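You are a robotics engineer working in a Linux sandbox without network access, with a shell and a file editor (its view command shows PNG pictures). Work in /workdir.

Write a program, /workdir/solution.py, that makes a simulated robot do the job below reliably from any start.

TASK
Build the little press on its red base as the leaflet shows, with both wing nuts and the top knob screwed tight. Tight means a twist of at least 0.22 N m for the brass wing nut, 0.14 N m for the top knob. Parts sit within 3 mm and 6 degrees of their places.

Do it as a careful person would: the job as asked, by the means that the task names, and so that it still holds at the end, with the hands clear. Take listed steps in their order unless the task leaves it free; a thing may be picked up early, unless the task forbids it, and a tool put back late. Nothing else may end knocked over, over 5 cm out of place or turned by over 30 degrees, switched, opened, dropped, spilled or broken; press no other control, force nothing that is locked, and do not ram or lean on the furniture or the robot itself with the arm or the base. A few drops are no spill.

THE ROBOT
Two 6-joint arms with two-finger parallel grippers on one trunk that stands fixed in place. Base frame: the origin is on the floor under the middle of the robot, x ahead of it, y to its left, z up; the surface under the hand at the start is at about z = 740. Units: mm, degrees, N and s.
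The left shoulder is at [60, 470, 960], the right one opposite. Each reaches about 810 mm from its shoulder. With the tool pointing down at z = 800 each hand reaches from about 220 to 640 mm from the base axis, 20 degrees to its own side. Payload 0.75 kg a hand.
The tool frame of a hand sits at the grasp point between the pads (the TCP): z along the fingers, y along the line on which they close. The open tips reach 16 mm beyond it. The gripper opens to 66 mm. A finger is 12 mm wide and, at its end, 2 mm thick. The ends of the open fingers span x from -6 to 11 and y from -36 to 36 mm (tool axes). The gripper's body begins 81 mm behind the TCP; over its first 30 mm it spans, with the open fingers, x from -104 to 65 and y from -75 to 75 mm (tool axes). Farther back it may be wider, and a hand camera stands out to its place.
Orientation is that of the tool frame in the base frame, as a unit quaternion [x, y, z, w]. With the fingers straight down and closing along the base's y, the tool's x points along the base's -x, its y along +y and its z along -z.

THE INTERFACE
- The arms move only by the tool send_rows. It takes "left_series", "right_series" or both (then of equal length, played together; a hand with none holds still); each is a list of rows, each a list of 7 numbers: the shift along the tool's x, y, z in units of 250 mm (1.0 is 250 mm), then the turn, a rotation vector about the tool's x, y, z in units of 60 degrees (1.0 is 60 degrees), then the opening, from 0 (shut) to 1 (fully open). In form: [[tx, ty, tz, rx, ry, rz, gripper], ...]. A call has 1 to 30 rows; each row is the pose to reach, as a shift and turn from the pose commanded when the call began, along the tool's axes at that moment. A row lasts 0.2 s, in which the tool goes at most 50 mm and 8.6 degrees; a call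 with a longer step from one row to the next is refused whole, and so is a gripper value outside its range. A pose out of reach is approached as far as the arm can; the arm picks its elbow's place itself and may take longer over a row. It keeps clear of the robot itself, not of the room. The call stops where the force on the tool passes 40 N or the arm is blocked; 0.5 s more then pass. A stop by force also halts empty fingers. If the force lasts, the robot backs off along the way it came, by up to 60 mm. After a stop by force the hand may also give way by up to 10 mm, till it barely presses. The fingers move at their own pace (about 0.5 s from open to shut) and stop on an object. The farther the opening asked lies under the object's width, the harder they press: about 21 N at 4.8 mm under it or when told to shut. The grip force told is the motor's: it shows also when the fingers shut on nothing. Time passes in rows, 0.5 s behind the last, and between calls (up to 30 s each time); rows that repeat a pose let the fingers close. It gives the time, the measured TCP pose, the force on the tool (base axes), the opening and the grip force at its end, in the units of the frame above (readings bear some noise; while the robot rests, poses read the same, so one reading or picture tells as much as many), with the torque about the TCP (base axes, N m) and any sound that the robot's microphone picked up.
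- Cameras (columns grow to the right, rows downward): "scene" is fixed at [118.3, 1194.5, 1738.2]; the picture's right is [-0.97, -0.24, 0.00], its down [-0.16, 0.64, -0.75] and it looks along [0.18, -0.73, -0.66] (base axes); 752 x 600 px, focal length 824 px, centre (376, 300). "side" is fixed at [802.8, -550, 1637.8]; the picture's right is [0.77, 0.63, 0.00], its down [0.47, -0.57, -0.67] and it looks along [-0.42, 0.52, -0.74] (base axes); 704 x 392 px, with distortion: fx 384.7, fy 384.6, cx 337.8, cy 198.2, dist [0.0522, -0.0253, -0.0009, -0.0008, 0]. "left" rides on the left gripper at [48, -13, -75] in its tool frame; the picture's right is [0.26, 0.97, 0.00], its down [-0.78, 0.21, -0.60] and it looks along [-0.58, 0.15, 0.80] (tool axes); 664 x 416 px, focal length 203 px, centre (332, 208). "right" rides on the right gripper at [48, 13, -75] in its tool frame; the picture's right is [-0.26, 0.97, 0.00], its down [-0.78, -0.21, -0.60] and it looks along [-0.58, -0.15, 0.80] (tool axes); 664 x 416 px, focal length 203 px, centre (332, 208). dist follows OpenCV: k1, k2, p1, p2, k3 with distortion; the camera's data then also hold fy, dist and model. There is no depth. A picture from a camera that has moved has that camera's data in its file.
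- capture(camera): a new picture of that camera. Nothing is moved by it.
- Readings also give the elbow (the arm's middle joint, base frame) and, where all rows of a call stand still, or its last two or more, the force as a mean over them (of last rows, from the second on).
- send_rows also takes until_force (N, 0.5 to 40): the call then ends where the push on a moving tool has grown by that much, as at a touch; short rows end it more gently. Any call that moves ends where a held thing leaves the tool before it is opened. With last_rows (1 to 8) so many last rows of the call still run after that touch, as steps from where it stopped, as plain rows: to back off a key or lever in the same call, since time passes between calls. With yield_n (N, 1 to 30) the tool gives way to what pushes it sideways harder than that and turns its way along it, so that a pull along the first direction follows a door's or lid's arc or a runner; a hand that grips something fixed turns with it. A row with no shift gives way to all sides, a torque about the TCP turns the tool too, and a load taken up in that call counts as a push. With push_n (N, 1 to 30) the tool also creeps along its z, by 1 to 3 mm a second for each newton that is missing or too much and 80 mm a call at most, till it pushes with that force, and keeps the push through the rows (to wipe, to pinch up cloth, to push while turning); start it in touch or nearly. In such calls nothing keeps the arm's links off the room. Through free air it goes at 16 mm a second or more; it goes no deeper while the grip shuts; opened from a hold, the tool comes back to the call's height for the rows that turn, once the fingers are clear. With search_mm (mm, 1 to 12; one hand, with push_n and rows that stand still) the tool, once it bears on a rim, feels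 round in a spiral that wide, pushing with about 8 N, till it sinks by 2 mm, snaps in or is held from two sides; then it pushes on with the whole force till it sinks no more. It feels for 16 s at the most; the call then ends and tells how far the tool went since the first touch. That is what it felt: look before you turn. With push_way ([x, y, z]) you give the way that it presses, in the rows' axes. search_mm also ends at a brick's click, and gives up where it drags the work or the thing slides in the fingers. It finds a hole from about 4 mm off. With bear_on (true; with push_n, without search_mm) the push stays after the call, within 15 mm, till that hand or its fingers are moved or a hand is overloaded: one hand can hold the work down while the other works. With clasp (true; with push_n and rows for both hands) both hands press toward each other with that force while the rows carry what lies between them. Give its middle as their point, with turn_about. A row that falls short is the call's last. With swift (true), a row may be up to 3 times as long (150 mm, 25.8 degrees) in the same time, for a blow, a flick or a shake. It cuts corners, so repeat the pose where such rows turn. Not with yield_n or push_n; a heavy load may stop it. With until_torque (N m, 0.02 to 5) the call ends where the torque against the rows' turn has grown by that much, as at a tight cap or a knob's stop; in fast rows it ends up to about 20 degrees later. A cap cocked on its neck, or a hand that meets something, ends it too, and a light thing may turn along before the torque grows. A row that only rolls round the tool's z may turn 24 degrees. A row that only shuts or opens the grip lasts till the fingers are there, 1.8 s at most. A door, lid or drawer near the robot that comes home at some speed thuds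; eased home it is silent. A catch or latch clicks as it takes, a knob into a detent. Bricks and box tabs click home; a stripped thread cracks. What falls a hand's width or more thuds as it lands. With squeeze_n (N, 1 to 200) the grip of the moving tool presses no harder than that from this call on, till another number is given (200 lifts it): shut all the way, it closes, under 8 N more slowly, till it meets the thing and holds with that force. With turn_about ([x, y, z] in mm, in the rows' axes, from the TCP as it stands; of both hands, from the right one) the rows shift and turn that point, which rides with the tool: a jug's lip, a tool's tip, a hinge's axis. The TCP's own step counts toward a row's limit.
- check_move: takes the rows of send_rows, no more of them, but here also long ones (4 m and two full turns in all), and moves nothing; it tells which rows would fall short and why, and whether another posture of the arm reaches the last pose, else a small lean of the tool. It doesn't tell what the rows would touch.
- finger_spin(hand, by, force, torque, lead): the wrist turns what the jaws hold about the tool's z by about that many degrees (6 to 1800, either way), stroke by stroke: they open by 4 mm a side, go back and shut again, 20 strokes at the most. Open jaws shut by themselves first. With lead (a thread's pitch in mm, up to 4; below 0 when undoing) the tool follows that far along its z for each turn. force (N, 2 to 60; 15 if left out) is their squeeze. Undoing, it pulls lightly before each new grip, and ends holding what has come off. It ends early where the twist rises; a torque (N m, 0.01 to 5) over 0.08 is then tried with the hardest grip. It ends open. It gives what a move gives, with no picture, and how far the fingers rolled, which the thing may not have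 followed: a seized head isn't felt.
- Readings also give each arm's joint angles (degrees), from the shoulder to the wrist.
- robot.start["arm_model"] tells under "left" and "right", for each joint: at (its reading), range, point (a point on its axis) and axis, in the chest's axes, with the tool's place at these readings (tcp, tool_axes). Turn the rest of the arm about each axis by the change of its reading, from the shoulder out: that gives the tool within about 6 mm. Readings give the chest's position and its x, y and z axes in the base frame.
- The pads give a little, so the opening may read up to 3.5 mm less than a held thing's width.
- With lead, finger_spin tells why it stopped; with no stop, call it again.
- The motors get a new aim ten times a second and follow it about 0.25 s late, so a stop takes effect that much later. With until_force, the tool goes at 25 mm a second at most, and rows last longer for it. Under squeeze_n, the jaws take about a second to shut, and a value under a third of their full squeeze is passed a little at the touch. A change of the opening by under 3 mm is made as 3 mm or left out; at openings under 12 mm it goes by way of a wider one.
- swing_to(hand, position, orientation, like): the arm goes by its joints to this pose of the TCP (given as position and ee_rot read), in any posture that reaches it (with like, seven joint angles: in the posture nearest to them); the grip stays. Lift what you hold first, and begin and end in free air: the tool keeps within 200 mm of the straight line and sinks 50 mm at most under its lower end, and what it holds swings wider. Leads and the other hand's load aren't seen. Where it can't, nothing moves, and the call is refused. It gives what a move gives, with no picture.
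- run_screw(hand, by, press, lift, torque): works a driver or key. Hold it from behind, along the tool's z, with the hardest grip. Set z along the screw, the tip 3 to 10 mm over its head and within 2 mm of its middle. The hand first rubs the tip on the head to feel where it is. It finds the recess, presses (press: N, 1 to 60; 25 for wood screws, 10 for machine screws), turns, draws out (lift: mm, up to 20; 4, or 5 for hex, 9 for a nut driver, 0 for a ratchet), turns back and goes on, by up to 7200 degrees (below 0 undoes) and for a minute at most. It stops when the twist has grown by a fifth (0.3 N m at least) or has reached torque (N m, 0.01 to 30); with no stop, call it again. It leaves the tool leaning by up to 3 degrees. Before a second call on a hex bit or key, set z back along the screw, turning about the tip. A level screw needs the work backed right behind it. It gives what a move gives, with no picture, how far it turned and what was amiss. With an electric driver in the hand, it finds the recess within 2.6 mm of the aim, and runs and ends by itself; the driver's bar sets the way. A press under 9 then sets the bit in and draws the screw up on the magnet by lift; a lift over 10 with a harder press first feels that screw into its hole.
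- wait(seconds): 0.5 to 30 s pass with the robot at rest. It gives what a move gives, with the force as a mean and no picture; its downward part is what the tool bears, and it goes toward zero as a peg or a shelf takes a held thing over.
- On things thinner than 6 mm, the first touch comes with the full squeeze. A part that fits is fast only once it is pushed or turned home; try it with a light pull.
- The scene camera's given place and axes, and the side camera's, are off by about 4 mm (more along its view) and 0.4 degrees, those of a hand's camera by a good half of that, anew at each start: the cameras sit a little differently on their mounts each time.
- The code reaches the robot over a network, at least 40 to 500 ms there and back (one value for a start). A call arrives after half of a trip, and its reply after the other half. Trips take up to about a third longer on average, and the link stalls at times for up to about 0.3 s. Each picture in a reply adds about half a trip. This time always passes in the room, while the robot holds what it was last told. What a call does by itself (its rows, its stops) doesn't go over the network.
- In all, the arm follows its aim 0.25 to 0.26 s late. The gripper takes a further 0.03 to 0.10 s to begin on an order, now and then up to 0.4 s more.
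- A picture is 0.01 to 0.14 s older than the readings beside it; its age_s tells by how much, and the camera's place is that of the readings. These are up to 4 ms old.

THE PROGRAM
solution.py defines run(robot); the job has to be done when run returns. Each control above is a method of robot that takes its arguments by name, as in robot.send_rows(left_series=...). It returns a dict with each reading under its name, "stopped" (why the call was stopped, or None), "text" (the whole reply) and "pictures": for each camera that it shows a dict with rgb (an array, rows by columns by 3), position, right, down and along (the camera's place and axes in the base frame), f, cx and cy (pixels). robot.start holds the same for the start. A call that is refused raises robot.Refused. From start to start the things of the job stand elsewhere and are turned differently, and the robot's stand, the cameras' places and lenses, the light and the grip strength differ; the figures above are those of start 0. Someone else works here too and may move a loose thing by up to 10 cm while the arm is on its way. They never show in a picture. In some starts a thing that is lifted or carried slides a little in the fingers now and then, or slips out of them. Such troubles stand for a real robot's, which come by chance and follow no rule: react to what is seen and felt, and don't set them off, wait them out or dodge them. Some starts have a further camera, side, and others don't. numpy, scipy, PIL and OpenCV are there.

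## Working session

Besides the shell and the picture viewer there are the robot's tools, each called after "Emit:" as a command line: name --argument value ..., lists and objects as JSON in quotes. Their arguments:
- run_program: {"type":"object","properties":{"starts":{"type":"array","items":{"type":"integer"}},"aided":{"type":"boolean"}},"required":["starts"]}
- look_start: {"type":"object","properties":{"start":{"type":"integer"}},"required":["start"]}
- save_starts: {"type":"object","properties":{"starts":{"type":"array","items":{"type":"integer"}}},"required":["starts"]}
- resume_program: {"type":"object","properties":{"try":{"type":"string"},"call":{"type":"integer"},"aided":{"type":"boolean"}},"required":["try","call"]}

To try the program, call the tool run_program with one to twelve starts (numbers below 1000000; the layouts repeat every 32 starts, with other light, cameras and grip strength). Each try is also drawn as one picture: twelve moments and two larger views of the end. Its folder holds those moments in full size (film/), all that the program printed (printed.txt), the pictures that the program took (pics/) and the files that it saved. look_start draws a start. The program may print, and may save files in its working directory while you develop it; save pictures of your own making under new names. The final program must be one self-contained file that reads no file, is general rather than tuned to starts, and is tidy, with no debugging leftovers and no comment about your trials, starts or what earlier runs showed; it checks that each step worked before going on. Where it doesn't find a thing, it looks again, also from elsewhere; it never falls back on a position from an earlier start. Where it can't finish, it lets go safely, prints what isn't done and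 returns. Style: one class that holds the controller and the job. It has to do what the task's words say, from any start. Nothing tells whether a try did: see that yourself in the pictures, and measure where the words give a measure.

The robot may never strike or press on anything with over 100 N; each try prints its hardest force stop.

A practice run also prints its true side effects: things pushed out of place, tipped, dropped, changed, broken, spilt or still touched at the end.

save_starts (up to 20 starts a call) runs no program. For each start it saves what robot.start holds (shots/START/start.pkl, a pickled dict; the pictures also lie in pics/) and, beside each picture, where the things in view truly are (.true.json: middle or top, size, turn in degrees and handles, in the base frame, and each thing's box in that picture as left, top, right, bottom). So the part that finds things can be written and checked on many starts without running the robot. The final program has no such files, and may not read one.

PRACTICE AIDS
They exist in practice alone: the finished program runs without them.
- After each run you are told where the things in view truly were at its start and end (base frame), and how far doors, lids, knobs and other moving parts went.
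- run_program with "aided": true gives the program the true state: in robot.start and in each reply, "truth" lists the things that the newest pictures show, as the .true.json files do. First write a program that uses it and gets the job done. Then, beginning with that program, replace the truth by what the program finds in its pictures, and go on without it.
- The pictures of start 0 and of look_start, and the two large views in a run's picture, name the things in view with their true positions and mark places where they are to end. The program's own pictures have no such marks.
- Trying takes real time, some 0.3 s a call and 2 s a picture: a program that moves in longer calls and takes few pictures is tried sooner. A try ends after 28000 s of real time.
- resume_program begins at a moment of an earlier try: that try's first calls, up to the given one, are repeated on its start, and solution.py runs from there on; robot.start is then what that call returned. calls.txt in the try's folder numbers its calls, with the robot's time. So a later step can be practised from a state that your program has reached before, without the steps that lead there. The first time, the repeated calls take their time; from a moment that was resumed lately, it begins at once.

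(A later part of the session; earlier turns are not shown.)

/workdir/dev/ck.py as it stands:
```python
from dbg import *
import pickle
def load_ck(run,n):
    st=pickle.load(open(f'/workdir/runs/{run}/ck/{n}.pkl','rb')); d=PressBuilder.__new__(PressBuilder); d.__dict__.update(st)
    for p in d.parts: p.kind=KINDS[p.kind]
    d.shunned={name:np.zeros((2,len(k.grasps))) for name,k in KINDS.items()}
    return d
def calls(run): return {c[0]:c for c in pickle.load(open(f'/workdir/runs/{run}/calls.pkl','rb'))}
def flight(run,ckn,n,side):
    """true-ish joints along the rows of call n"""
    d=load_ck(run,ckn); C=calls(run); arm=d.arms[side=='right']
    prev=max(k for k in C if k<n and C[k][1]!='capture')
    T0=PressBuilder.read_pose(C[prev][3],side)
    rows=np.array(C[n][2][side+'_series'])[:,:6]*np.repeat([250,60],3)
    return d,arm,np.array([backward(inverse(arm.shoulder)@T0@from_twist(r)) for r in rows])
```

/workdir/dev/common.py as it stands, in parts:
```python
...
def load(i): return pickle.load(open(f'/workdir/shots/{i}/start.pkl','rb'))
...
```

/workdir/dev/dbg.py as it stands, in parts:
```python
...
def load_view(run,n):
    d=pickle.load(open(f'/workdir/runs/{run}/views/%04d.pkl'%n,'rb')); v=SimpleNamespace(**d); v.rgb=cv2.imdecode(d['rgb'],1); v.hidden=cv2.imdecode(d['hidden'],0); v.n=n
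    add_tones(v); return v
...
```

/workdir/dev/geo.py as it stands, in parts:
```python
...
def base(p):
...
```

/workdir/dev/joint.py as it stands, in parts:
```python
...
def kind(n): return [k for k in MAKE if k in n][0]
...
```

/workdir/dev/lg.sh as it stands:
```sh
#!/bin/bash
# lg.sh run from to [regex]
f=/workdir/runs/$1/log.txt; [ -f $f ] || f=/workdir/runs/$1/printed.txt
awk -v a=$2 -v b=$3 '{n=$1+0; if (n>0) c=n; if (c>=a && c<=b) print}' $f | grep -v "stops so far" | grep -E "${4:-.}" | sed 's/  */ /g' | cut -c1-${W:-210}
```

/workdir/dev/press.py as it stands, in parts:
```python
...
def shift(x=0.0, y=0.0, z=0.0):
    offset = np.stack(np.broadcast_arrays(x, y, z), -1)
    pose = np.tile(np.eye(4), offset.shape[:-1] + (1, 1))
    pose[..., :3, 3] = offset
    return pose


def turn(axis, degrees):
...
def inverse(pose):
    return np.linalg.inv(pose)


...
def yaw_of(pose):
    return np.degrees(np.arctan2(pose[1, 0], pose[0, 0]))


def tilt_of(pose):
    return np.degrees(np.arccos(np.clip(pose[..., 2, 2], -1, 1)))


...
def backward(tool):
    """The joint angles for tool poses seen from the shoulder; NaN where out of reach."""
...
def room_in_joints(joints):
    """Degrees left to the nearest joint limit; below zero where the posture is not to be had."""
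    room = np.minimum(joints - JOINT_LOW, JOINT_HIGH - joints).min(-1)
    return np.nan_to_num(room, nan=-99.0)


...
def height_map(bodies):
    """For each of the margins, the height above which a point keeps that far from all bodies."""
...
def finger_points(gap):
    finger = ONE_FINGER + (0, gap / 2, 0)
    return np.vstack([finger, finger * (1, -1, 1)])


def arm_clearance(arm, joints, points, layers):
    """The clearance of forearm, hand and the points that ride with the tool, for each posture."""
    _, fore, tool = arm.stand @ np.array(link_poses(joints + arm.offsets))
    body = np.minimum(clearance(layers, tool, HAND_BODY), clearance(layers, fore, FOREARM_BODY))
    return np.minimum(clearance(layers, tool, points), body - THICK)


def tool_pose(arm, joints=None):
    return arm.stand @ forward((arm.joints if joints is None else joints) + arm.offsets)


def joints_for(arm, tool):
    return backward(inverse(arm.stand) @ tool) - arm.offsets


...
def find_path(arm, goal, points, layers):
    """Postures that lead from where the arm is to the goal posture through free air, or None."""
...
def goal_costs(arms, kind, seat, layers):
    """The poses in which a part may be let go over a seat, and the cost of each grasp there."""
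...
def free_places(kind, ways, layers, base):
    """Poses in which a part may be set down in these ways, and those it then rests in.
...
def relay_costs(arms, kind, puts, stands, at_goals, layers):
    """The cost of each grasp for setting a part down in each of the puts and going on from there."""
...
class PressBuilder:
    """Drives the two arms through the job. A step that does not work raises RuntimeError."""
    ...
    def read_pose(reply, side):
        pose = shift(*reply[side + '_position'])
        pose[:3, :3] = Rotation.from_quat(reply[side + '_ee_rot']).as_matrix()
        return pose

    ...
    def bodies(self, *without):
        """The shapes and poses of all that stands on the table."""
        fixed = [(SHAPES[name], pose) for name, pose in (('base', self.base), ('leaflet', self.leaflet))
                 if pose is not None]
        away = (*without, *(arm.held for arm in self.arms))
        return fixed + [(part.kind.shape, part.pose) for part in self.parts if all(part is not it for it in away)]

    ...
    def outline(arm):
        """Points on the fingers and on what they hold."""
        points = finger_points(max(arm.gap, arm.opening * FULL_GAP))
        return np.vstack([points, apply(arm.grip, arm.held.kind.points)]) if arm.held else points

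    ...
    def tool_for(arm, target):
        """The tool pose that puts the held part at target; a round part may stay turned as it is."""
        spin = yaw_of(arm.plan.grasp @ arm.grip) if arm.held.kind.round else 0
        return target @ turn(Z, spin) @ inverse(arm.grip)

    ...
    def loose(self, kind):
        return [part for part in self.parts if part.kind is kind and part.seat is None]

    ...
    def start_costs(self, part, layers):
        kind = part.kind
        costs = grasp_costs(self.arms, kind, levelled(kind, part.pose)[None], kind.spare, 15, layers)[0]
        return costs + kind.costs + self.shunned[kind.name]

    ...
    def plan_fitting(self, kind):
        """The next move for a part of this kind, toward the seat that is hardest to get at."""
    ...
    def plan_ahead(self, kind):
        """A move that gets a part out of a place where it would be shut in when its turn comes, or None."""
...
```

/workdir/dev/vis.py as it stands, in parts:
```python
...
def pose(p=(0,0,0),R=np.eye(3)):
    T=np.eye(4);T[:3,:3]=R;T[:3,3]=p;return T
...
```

```bash
cd /workdir/dev; python - <<'E'
from ck import *
import glob,re
for d in sorted(glob.glob('/workdir/runs/0[23]*_start*')):
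    run=d.split('/')[-1]
    if run[:3] not in('022','023','024','025','030'): continue
    try: L=open(d+'/log.txt').read().split('\n')
    except Exception: continue
    pick=None; carries=sum('< pick_up True' in l for l in L)
    for i,l in enumerate(L):
        if '> pick_up' in l: pick=l
        if '!!' in l and 'slipped' in l:
            new=[x for x in L[i:i+60] if ' new ' in x][:1]
            m=re.search(r'pick_up (\w+) (\w+) .*seat (\S+) lean (\d+ \d+) (w\d+) \[(\S+ \S+).*-> \[(\S+ \S+)',pick)
            st=[x for x in L[i-3:i] if 'STOPPED' in x]
            print(run,l.split()[0],*m.groups(),'|',re.search(r'row \d+',st[0])[0] if st else '','|',new[0].split('true')[-1] if new else None)
E
```

```text
023_start0 366 nut right None 38 20 w42 390.3 -203.2 307.9 -52.9 | row 1 |  [301 -67 751] y54 t0 z[740 763]
023_start0 530 nut right None 34 20 w42 305.6 -225.0 307.9 -52.9 | row 1 |  [303 -63 751] y54 t0 z[740 763]
023_start13 514 nut left None 33 25 w42 310.5 273.1 306.6 -88.9 | row 24 |  [290 -66 749] y23 t90 z[734 764]
023_start13 551 nut right None 31 30 w42 287.8 -73.2 442.1 -212.9 | row 24 |  [ 364 -336  751] y121 t0 z[740 763]
023_start19 514 nut left None 24 35 w42 309.1 234.9 310.0 143.6 | row 1 |  [305 169 751] y85 t0 z[740 763]
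023_start3 69 nut right None 23 25 w34 561.3 -26.5 310.0 11.2 | row 1 |  [320 -10 748] y-65 t119 z[734 761]
024_start0 535 nut right None 35 20 w42 295.2 -211.1 298.1 -37.4 | row 4 |  [ 316 -230  748] y79 t119 z[734 761]
024_start16 243 hoop right 0 31 31 w3 431.5 -187.8 505.3 46.3 | row 9 |  [431 -84 748] y86 t0 z[740 756]
024_start2 124 stave left None 9 10 w8 307.7 376.3 579.3 275.1 | row 7 |  [309 462 749] y121 t86 z[737 761]
024_start2 245 stave right None 28 29 w57 583.3 -67.7 549.0 -144.8 | row 11 |  [558 -90 749] y61 t86 z[737 761]
025_start35 61 stave right None 56 56 w57 599.7 -10.8 485.0 -238.5 | row 1 |  [610 -15 780] y-171 t0 z[740 820]
025_start46 95 stave left 0 42 41 w57 424.9 473.6 562.0 -1.1 | row 1 |  [393 468 749] y-156 t86 z[737 761]
025_start46 181 stave left 1 29 30 w8 374.2 357.0 527.3 46.7 | row 1 |  [365 369 780] y-12 t0 z[740 820]
025_start50 228 stave left None 28 28 w57 612.0 67.3 577.5 286.3 | row 1 |  [637  62 749] y-23 t86 z[737 761]
030_start66 350 beam right 0 31 31 w32 709.9 -337.0 462.7 2.5 | row 5 |  [ 726 -433  763] y13 t111 z[699 828]
030_start71 399 beam right 0 31 31 w32 600.6 -322.0 460.8 7.9 | row 15 |  [ 539 -218  797] y22 t0 z[740 855]
030_start71 642 nut right None 19 60 w42 584.7 -185.7 352.9 -175.0 | row 2 |  [ 574 -203  751] y-134 t0 z[740 763]
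030_start77 88 stave left 0 20 19 w8 544.9 105.1 457.1 -11.0 | row 1 |  [574 137 749] y12 t86 z[737 761]
030_start77 339 stave left 3 9 10 w8 538.3 147.4 366.3 -40.5 | row 1 |  [535 154 780] y-65 t0 z[740 820]
030_start81 500 nut right None 19 19 w34 494.3 -63.6 305.6 -194.3 | row 1 |  [481 -46 749] y-116 t90 z[734 764]
```

```bash
cd /workdir/dev; cat > t76.py <<'E'
from ck import *
import sys
run=sys.argv[1]
for n in sys.argv[2:]:
    d=load_ck(run,int(n)); kinds=list(KINDS.values()); step=4
    press=[(o.shape,d.base@s) for o in kinds[:step] for s in o.seats]
    gone=[p for p in d.parts if p.kind.name in list(KINDS)[:step+1]]
    for p in d.loose(KINDS['nut']):
        print(n,(p.pose[:3,3]-d.base[:3,3]).round(1),'y%.0f t%.0f'%(yaw_of(p.pose),tilt_of(p.pose)),'then %.1f now %.1f alone %.1f'%(d.start_costs(p,height_map(d.bodies(*gone)+press)).min(),d.start_costs(p,height_map(d.bodies(p))).min(),d.start_costs(p,height_map(d.press())).min()))
E
python t76.py 030_start67 48 71 101 252 344 599 681; grep SURVEY ../runs/030_start67/log.txt | head -3; grep "new nut" ../runs/030_start67/log.txt
```

```text
48 [102.1  29.8   8.8] y-98 t90 then inf now 11.6 alone 11.6
48 [-131.   -62.2    8.8] y-48 t91 then 0.0 now 0.0 alone 0.0
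71 [102.1  29.8   8.8] y-98 t90 then inf now 11.6 alone 11.6
71 [-131.   -62.2    8.8] y-48 t91 then 0.0 now 0.0 alone 0.0
101 [102.1  29.8   8.8] y-98 t90 then inf now 11.6 alone 11.6
101 [-131.   -62.2    8.8] y-48 t91 then 0.0 now 0.0 alone 0.0
252 [102.1  29.8   8.8] y-98 t90 then inf now inf alone inf
252 [-131.   -62.2    8.8] y-48 t91 then 0.0 now 0.0 alone 0.0
344 [102.1  29.8   8.8] y-98 t90 then inf now inf alone inf
344 [-131.   -62.2    8.8] y-48 t91 then 0.0 now 0.0 alone 0.0
599 [102.1  29.8   8.8] y-98 t90 then inf now inf alone inf
681 [102.1  29.8   8.8] y-98 t90 then inf now inf alone inf
48 145s   SURVEY 0 [30, 32, 34, 36, 39, 41, 43, 45, 47, 48]
290 625s   SURVEY 0 [272, 274, 276, 278, 281, 283, 285, 287, 289, 290]
621 1204s   SURVEY 0 [603, 605, 607, 609, 612, 614, 616, 618, 620, 621]
48 145s     new nut [558.8 -27.8 748.8 y-98 t90] true [549 -21 749] y-97 t90 z[740 758]
48 145s     new nut [325.7 -119.8 748.8 y-48 t91] true [ 320 -122  749] y-47 t90 z[740 758]
```

```bash
cd /workdir/dev; cat > t77.py <<'E'
from ck import *
d=load_ck('030_start67',71); kinds=list(KINDS.values()); step=4; kind=KINDS['nut']
pr=[(o.shape,d.base@s) for o in kinds[:step] for s in o.seats]
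p=d.loose(kind)[0]
sc=d.start_costs(p,height_map(d.bodies(p)))
for a,g in zip(*np.nonzero(np.isfinite(sc))):
    T=p.pose@kind.grasps[g]; print(a,g,'%.1f'%sc[a,g],kind.widths[g],'lean %.0f'%(180-tilt_of(T)),'tool z in part',kind.grasps[g][:3,2].round(2),'y',kind.grasps[g][:3,1].round(2))
between=(ELBOW_ROOM, shift(d.base[0, 3] - TABLE_FRONT, 0, TABLE_Z))
for keep in ([between],[]):
    press=d.press()+pr
    _, at_goals = goal_costs(d.arms, kind, d.base @ kind.seats[0], height_map(press))
    layers = height_map([*d.bodies(), *press, *keep])
    puts, stands = free_places(kind, kind.stands, layers, d.base)
    on=relay_costs(d.arms, kind, puts, stands, at_goals, layers)
    print(len(puts),np.unique(puts[:,:2,3].round(-1),axis=0)[::3].tolist(),at_goals.min(),on.min(),(on+sc).min())
print([(q.kind.name,q.pose[:2,3].round()) for q in d.parts])
E
python t77.py
```

```text
1 321 11.6 34.0 lean 30 tool z in part [-0.31 -0.87 -0.39] y [-0.79 -0.    0.62]
1 322 13.7 34.0 lean 25 tool z in part [-0.26 -0.91 -0.33] y [-0.79 -0.    0.62]
250 [[340.0, 360.0], [350.0, 360.0], [360.0, 230.0], [360.0, 380.0], [370.0, 250.0], [450.0, 190.0], [460.0, 190.0], [490.0, 100.0], [500.0, 100.0], [500.0, 250.0], [510.0, 120.0], [510.0, 270.0], [530.0, -170.0], [540.0, -170.0], [580.0, 220.0], [590.0, 220.0], [600.0, 240.0], [610.0, -70.0], [610.0, 20.0], [610.0, 110.0], [620.0, -70.0], [620.0, 20.0], [620.0, 110.0], [630.0, 110.0]] 0.04010810617702507 10.915183673062842 inf
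250 [[310.0, -60.0], [310.0, 100.0], [320.0, -60.0], [320.0, 100.0], [330.0, -40.0], [340.0, 30.0], [340.0, 190.0], [350.0, 30.0], [350.0, 190.0], [360.0, 200.0], [370.0, -170.0], [380.0, -170.0], [400.0, 120.0], [410.0, 120.0], [430.0, 190.0], [440.0, 190.0], [450.0, 210.0], [490.0, 130.0], [500.0, 130.0], [610.0, -80.0], [610.0, 10.0], [620.0, -80.0], [620.0, 10.0], [630.0, 20.0]] 0.04010810617702507 5.231375507700714 25.66208837799324
[('wheel', array([ 498., -367.])), ('hoop', array([ 348., -300.])), ('beam', array([ 617., -282.])), ('stave', array([428., 299.])), ('stave', array([ 488., -249.])), ('stave', array([552., 161.])), ('stave', array([530.,  59.])), ('stave', array([306., 286.])), ('nut', array([559., -28.])), ('nut', array([ 326., -120.])), ('knob', array([ 506., -477.])), ('plate', array([690., 197.]))]
```

```bash
cd /workdir/dev; W=190 ./lg.sh 030_start80 0 1100 'pick_up [a-z]|!!|STOP|driver' | grep -B2 -A2 '!!' | cut -c1-190; echo; W=230 ./lg.sh 030_start78 320 480 'pick_up [a-z]|!!|drawn|STOP|in hand|gap|lies' | sed 's/stopped in row//; s/; the commanded.*//'
```

```text
75 197s > pick_up plate left cost 3.0 seat 0 lean 28 28 w15 [626.4 172.8 740.5 y1 t0] -> [507.0 45.2 754.0 y45 t0] cpu 1
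107 242s > pick_up stave left cost 6.5 seat 0 lean 30 30 w8 [647.9 493.6 739.7 y122 t0] -> [557.2 45.2 754.0 y0 t0] cpu 0
121 262s !! fit_in there is no free way
156 322s > pick_up stave left cost 8.9 seat 0 lean 30 30 w8 [608.9 255.8 739.0 y72 t1] -> [557.2 45.2 754.0 y0 t0] cpu 0
167 339s !! fit_in there is no free way
201 394s > pick_up stave left cost 10.6 seat 0 lean 41 41 w57 [474.8 492.8 740.1 y-98 t0] -> [557.2 45.2 754.0 y0 t0] cpu 1
205 408s > pick_up stave left cost 10.6 seat 0 lean 42 41 w57 [476.2 492.5 740.0 y-98 t1] -> [557.2 45.2 754.0 y0 t0] cpu 1
--
924 1447s STOPPED stopped in row 7 (left hand): the arm was blocked (hand on something outside); the commanded pose is now the m
925 1448s STOPPED stopped in row 4 (left hand): the arm was blocked (hand on something outside); the commanded pose is now the m
925 1448s !! screw_down the fingers are caught
947 1495s driver left lean 14.0

324 603s gap 14.2 -> 14.5 force 0.0
326 604s > pick_up beam right cost 44.4 seat None lean 41 42 w18 [635.1 -59.4 739.7 y22 t0] -> [657.2 -501.7 740.0 y-60 t0] cpu 1
328 609s lies [634.8 -59.5 739.5 y22 t1] contrast 0.00
336 620s gap 0 -> 17.2 force 32.9
337 620s drawn [ 0. -0. -0.] G 14.3 -> 14.3 [-3. -2. 4.] true [628 -57 798] y-158 t0 z[740 855]
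339 622s in hand [-1.7 -0.1 -1.1 -0. 0.1 -0. ]
340 624s STOPPED  5 (right hand): the force on the tool passed its limit at 40 N (the readings are from after the
341 627s STOPPED  8 (right hand): the force on the tool passed its limit at 40 N (the readings are from after the
342 629s STOPPED  10 (right hand): the force on the tool passed its limit at 40 N (the readings are from after th
342 629s !! relay the arm was stopped on its way
343 632s STOPPED  6 (right hand): the force on the tool passed its limit at 40 N (the readings are from after the
344 634s STOPPED  7 (right hand): the force on the tool passed its limit at 40 N (the readings are from after the
345 636s STOPPED  9 (right hand): the force on the tool passed its limit at 40 N (the readings are from after the
346 638s STOPPED  5 (right hand): the force on the tool passed its limit at 40 N (the readings are from after the
347 640s STOPPED  7 (right hand): the force on the tool passed its limit at 40 N (the readings are from after the
348 643s STOPPED  12 (right hand): the force on the tool passed its limit at 40 N (the readings are from after th
349 646s STOPPED  10 (right hand): the force on the tool passed its limit at 40 N (the readings are from after th
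350 649s STOPPED  11 (right hand): the force on the tool passed its limit at 40 N (the readings are from after th
358 694s in hand [-2.1 -0.1 0. -0.3 -4.8 -0.2]
371 707s gap 41.5 -> 41.2 force 0.1
394 754s > pick_up beam right cost 14.0 seat None lean 10 10 w32 [659.5 -501.0 738.5 y-0 t0] -> [447.2 -401.7 740.0 y0 t0] cpu 1
396 762s lies [658.7 -500.4 738.4 y-1 t1] contrast 0.00
403 771s gap 0 -> 31.6 force 32.8
405 772s in hand [ 0.9 0.1 0.6 -0.2 -0. -0. ]
408 782s in hand [ 0.9 0.1 0.5 0.1 0. -0.2]
415 789s gap 56.0 -> 55.6 force 0.0
417 791s lies [447.6 -400.9 739.7 y0 t1] contrast 0.00
417 791s > pick_up beam right cost 8.1 seat 0 lean 42 41 w32 [447.6 -400.9 739.7 y0 t1] -> [517.2 -1.7 814.0 y-90 t0] cpu 0
419 795s lies [447.4 -399.9 739.6 y0 t1] contrast 0.00
429 807s gap 0 -> 31.6 force 32.9
431 808s in hand [-0.5 0.1 0.9 -0.1 0.1 -0.1]
434 815s in hand [-0.6 0.1 0.9 0. -0. -0.1]
436 821s in hand [-0.4 0.2 0.6 -0.3 0.4 -0.3]
471 876s gap 48.0 -> 47.5 force 0.2
473 878s > pick_up nut right cost 7.7 seat None lean 27 30 w42 [398.5 5.9 748.7 y-90 t92] -> [410.6 -250.6 745.0 y-72 t35] cpu 1
475 885s lies [399.4 6.8 748.7 y-89 t92] contrast 0.00
```

```bash
cd /workdir/dev; W=190 ./lg.sh 030_start80 890 950 'pick_up [a-z]|!!|STOP|driver|roll|gap|settle' | cut -c1-170 | tail -32; grep -m1 leaflet ../runs/030_start80/log.txt;  W=190 ./lg.sh 030_start80 107 123
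```

```text
891 1385s settle (-0.4 0.6 -6.5|3) S(-1.1 1.8 -5.6) S(-0.4 1.1 1.2) [-0.3 -0.3 -0.2] elbow 32
893 1388s gap 0 -> 27.7 force 7.7
894 1391s roll 80.0 -> 79.1 twist 0.08 gap 27.5 F [ 7 -6 0] off [1.3 0.2 1.4] [510 49 938] y-159 t0 z[927 949]
896 1395s roll -80.0 -> -80.0 twist -0.07 gap 39.6 F [11 -9 5] off [ 1.4 -1.1 4.7] [510 49 938] y-159 t0 z[927 949]
897 1396s settle (0.4 0.2 -0.2|4) [ 0. -0.2 0. ] elbow 32
899 1399s gap 0 -> 25.5 force 7.6
900 1402s roll 80.0 -> 78.9 twist 0.11 gap 31.2 F [-6 6 -3] off [ 2.8 5.8 -7.8] [510 49 937] y76 t0 z[926 948]
902 1406s roll -80.0 -> -79.7 twist -0.10 gap 40.0 F [10 -7 4] off [ 9.6 11.6 -7.9] [510 49 938] y137 t0 z[927 949]
903 1410s settle S(0.4 1.0 1.2) [-0. -0.4 -0.4] elbow 32
905 1413s gap 0 -> 26.4 force 5.0
906 1415s roll 80.0 -> 79.3 twist 0.03 gap 27.1 F [ 16 -13 1] off [ 1.8 0.3 -1.7] [510 49 937] y-12 t0 z[926 948]
908 1419s roll -80.0 -> -79.8 twist -0.01 gap 40.0 F [ 12 -10 4] off [ 3. -0.4 2.7] [510 49 937] y-12 t0 z[926 948]
909 1420s settle (1.4 0.5 1.0|6) [ 0. -0.5 -0.2] elbow 31
911 1422s gap 0 -> 27.5 force 6.9
912 1425s roll 80.0 -> 79.1 twist 0.06 gap 27.5 F [-13 9 1] off [ 0.5 -1.7 0.3] [510 49 937] y-166 t0 z[926 948]
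914 1429s roll -80.0 -> -80.2 twist 0.05 gap 40.5 F [-18 15 -5] off [ 0.2 -0.8 -0.2] [510 49 937] y-166 t0 z[926 948]
914 1429s settle [-0. -0.7 -0.2] elbow 30
915 1430s gap 0 -> 27.5 force 5.0
916 1434s roll 80.0 -> 79.0 twist 0.05 gap 27.1 F [-20 16 -2] off [ 1.4 -0.5 -1.5] [510 49 936] y39 t0 z[925 947]
918 1437s roll -80.0 -> -79.8 twist -0.03 gap 40.0 F [-19 16 -5] off [ 1.6 -1. -1.3] [510 49 936] y39 t0 z[925 947]
919 1438s settle (0.1 -0.5 -0.7|-6) [-0.2 -1. -0.2] elbow 29
921 1440s gap 0 -> 26.6 force 8.7
922 1444s roll 80.0 -> 78.7 twist 0.13 gap 31.2 F [12 -9 7] off [ 1.2 2.6 -8.5] [510 49 936] y-106 t0 z[925 947]
924 1447s STOPPED stopped in row 7 (left hand): the arm was blocked (hand on something outside); the commanded pose is now the m
924 1447s roll -80.0 -> 14.5 twist -0.27 gap 35.0 F [2 0 2] off [ 0.1 14.9 -15.4] [510 49 936] y-110 t0 z[925 947]
925 1448s STOPPED stopped in row 4 (left hand): the arm was blocked (hand on something outside); the commanded pose is now the m
925 1448s roll -80.0 -> 9.4 twist -0.47 gap 34.1 F [-17 14 -9] off [ -1.9 15.2 -15.3] [510 49 936] y-107 t0 z[925 947]
925 1448s !! screw_down the fingers are caught
947 1495s driver left lean 14.0
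49 134s  stock cpu 40 12 parts; leaflet [737.6 52.0 743.7 y-4 t0]
107 242s base error [-0.2 0.8 -0.3 -0. 0. 0. ]
107 242s seat plate True q0.66 w865 [ 0.3 0.3 0.1 -0.2 -0.1 -0.1] true [510 49 767] y-41 t0 z[754 781]
107 242s ADVANCE stave
107 242s > pick_up stave left cost 6.5 seat 0 lean 30 30 w8 [647.9 493.6 739.7 y122 t0] -> [557.2 45.2 754.0 y0 t0] cpu 0
110 252s fit stave q0.73 w164 [647.5 492.7 739.0 y121 t0] moved [-0.5 0.8 -0.7 -0.3 0.3 -0.4] true [652 496 780] y121 t0 z[740 820]
110 252s lies [647.5 492.7 739.0 y121 t0] contrast 1.20
112 255s fit stave q0.71 w164 [647.9 492.5 738.7 y121 t0] moved [-0.4 -0.2 -0.3 0.1 0. 0.1] true [652 496 780] y121 t0 z[740 820]
118 260s settle S(-0.7 1.0 8.1) (1.0 0.1 2.8|4) (1.7 -0.3 2.8|2) (2.0 -0.6 2.5|4) (1.7 0.5 1.7|3) (1.5 0.5 1.5|4) [0.4 0.3 0.1] elbow 76
119 262s gap 0 -> 7.9 force 31.2
121 262s fit stave q0.74 w121 [646.7 490.7 754.2 y121 t0] moved [ 0.3 0.5 -0.3 0.1 -0.3 -0.1] true [652 495 796] y121 t0 z[756 836]
121 262s in hand [ 1.5 0. 0.2 -0.6 -0.5 0.2]
121 262s < pick_up True
121 262s > fit_in 
121 262s !! fit_in there is no free way
121 262s > withdraw 
122 264s > put_aside 
```

```bash
cd /workdir/dev; cat > t78.py <<'E'
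from ck import *
d=load_ck('030_start78',326); C=calls('030_start78'); arm=d.arms[1]
part=d.loose(KINDS['beam'])[0]
arm.joints=backward(inverse(arm.shoulder)@PressBuilder.read_pose(C[336][3],'right')); arm.gap=17.2; arm.opening=0
tool=tool_pose(arm); arm.held=part; arm.grip=inverse(tool)@part.pose
print(arm.joints.round(1),room_in_joints(arm.joints),part.pose[:3,3],d.base[:3,3],d.leaflet[:3,3],yaw_of(d.leaflet))
weight=3.5
share, facing = np.linspace(0, 2, 31), arm.stand @ turn(Z, arm.joints[0])
swings = turn(Z, np.outer(np.arange(-21, 22, 1.5), np.minimum(share, 1)))
paths = joints_for(arm, facing @ swings @ shift(-120 * np.maximum(share - 1, 0)) @ inverse(facing) @ tool)
clear = arm_clearance(arm, np.nan_to_num(paths).reshape(-1, 6), d.outline(arm), height_map(d.bodies())).reshape(-1,31)
np.set_printoptions(linewidth=200)
print(clear[::2]); print(room_in_joints(paths)[4].round())
print([(q.kind.name,q.pose[:2,3].round()) for q in d.parts if q.seat is None])
E
python t78.py
```

```text
[ 32.4  56.6  50.9  23.7  34.1 -36.4] 7.9204449630413905 [635.11 -59.44 739.73] [517.23  -1.75 740.  ] [808.84  14.2  742.72] 4.406253800108227
[[  0   6   6   6   6   6   6   6   6   6   6   6   6   6   6   6   6   6   6   6   6   6   6   6   2  -2  -2  -2  -2  -2  -2]
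 [  0   4   6   6   6   6   6   6   6   6   6   6   6   6   6   6   6   6   6   6   6   6   6   6   4  -2  -2  -2  -2  -2  -2]
 [  0   2   6   6   6   6   6   6   6   6   6   6   6   6   6   6   6   6   6   6   6   6   6   6   6   6   2  -2  -2  -2  -2]
 [  0   2   6   6   6   6   6   6   6   6   6   6   6   6   6   6   6   6   6   6   6   6   6   6   6   6   6   6   6   6   6]
 [  0   2   4   6   6   6   6   6   6   6   6   6   6   6   6   6   6   6   6   6   6   6   6   6   6   6   6   6   6   6   6]
 [  0   0   2   4   6   6   6   6   6   6   6   6   6   6   6   6   6   6   6   6   6   6   6   6   6   6   6   6   6   6   6]
 [  0   0   0   2   2   2   4   6   6   6   6   6   6   6   6   6   6   6   6   4   2   0   0   2   2   6   2   0  -2  -2  -2]
 [  0   0   0   0   0   0   0   0   0   0   0   0   0   0   0   0  -8 -12 -12 -12 -12 -10  -8  -4  -2  -2  -2  -2  -2  -2  -2]
 [  0   0   2   2   0   2  -2  -2  -2  -2  -2  -2  -2  -2  -2  -2  -4  -8 -12 -12 -12 -12 -10  -8  -4  -2  -2  -2  -2  -2  -2]
 [  0   2   0  -2  -2  -2  -2  -2  -4  -4  -6  -8 -12 -12 -12 -10 -12 -12 -12 -12 -12 -12 -12 -10  -8  -6  -2  -2  -2  -2  -2]
 [  0   2  -2  -2  -2  -2  -4  -8 -12 -12 -10 -12 -10  -8  -6  -4 -12 -12 -12 -12 -10 -12 -12 -12 -12  -6  -6  -2  -2  -2  -2]
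 [  0   0  -2  -2  -4  -6 -12 -12 -10 -10  -8  -4  -2  -2  -2  -2  -2  -2  -2  -2  -2  -6 -12 -12 -12 -12 -10  -6  -2  -2  -2]
 [  0   2  -2  -2  -6 -12 -10 -10  -8  -4  -2  -2  -2  -2  -2  -2  -2  -2  -2  -2  -2  -2  -2  -2  -2  -2  -2  -2  -2  -2  -2]
 [  0  -2  -2  -4 -12 -10 -10  -6  -2  -2  -2  -2  -2  -2  -2  -2  -2  -2  -2  -2  -2  -2  -2  -2  -2  -2  -2  -2  -2  -2  -2]
 [  0  -2  -2  -8 -12 -10  -6  -2  -2  -2  -2  -2  -2  -2  -2  -2  -2  -2  -2  -2  -2  -2  -2   2  -2  -2  -2  -2  -2  -2  -2]]
[ 8.  8.  8.  8.  8.  8.  8.  8.  8.  8.  8.  8.  8.  8.  8.  8. 10. 12. 14. 13. 12. 11. 10.  8.  7.  6.  5.  5.  4.  3.  2.]
[('wheel', array([ 584., -324.])), ('beam', array([635., -59.])), ('nut', array([462., 121.])), ('nut', array([399.,   6.])), ('knob', array([415., -68.]))]
```

```bash
cd /workdir/dev; cat > t79.py <<'E'
from ck import *
import sys
run,ckn,n,side=sys.argv[1],int(sys.argv[2]),int(sys.argv[3]),sys.argv[4]
d=load_ck(run,ckn); arm=d.arms[side=='right']; v=load_view(run,n); kind=KINDS[sys.argv[5]]
plan=d.plan_ahead(kind) or d.plan_fitting(kind)
print(plan.cost,plan.seat,plan.part.pose[:3,3])
raw=pickle.load(open(f'/workdir/runs/{run}/views/%04d.pkl'%n,'rb'))
arm.joints=raw['joints']; arm.gap=raw['gap']; arm.opening=0; arm.held=plan.part; arm.plan=plan; arm.grip=inverse(raw['tool'])@raw['fits'][-1][2]
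layers=height_map(d.bodies())
goal=shift(z=(kind.entry+25 if plan.seat is not None else 25))@d.tool_for(arm,plan.target)
for up in (-25,0,25,60,110):
    q=joints_for(arm,shift(z=up)@goal); print(up,q.round(1),room_in_joints(q).round(1),arm_clearance(arm,np.nan_to_num(q)[None],d.outline(arm),layers),arm_clearance(arm,np.nan_to_num(q)[None],finger_points(arm.gap),layers))
print('start',arm.joints.round(),arm_clearance(arm,arm.joints[None],d.outline(arm),layers))
print(find_path(arm,joints_for(arm,goal),d.outline(arm),layers))
print([(q.kind.name,q.pose[:2,3].round()) for q in d.parts if q.seat is None])
E
python t79.py 030_start80 107 121 left stave
```

```text
6.467465115671689 0 [647.93 493.59 739.71]
-25 [-30.2  65.7  26.  -31.8  75.6  63.6] -5.0 [-2] [8]
0 [-30.2  65.9  20.7 -31.2  80.1  61.3] -10.3 [12] [12]
25 [-30.2   nan   nan   nan   nan   nan] -99.0 [22] [22]
60 [-30.2   nan   nan   nan   nan   nan] -99.0 [22] [22]
110 [-30.1   nan   nan   nan   nan   nan] -99.0 [22] [22]
start [ -1.  41.  76.  18.  42. -47.] [18]
[array([ -0.44,  31.91,  58.33,  11.2 ,  66.84, -35.71]), array([-30.19,  65.9 ,  20.74, -31.24,  80.14,  61.35])]
[('wheel', array([ 582., -212.])), ('hoop', array([ 433., -191.])), ('beam', array([ 771., -275.])), ('stave', array([648., 494.])), ('stave', array([699., 318.])), ('stave', array([475., 493.])), ('stave', array([343., 154.])), ('stave', array([365., 397.])), ('nut', array([ 449., -390.])), ('nut', array([ 392., -462.])), ('knob', array([ 528., -346.]))]
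```

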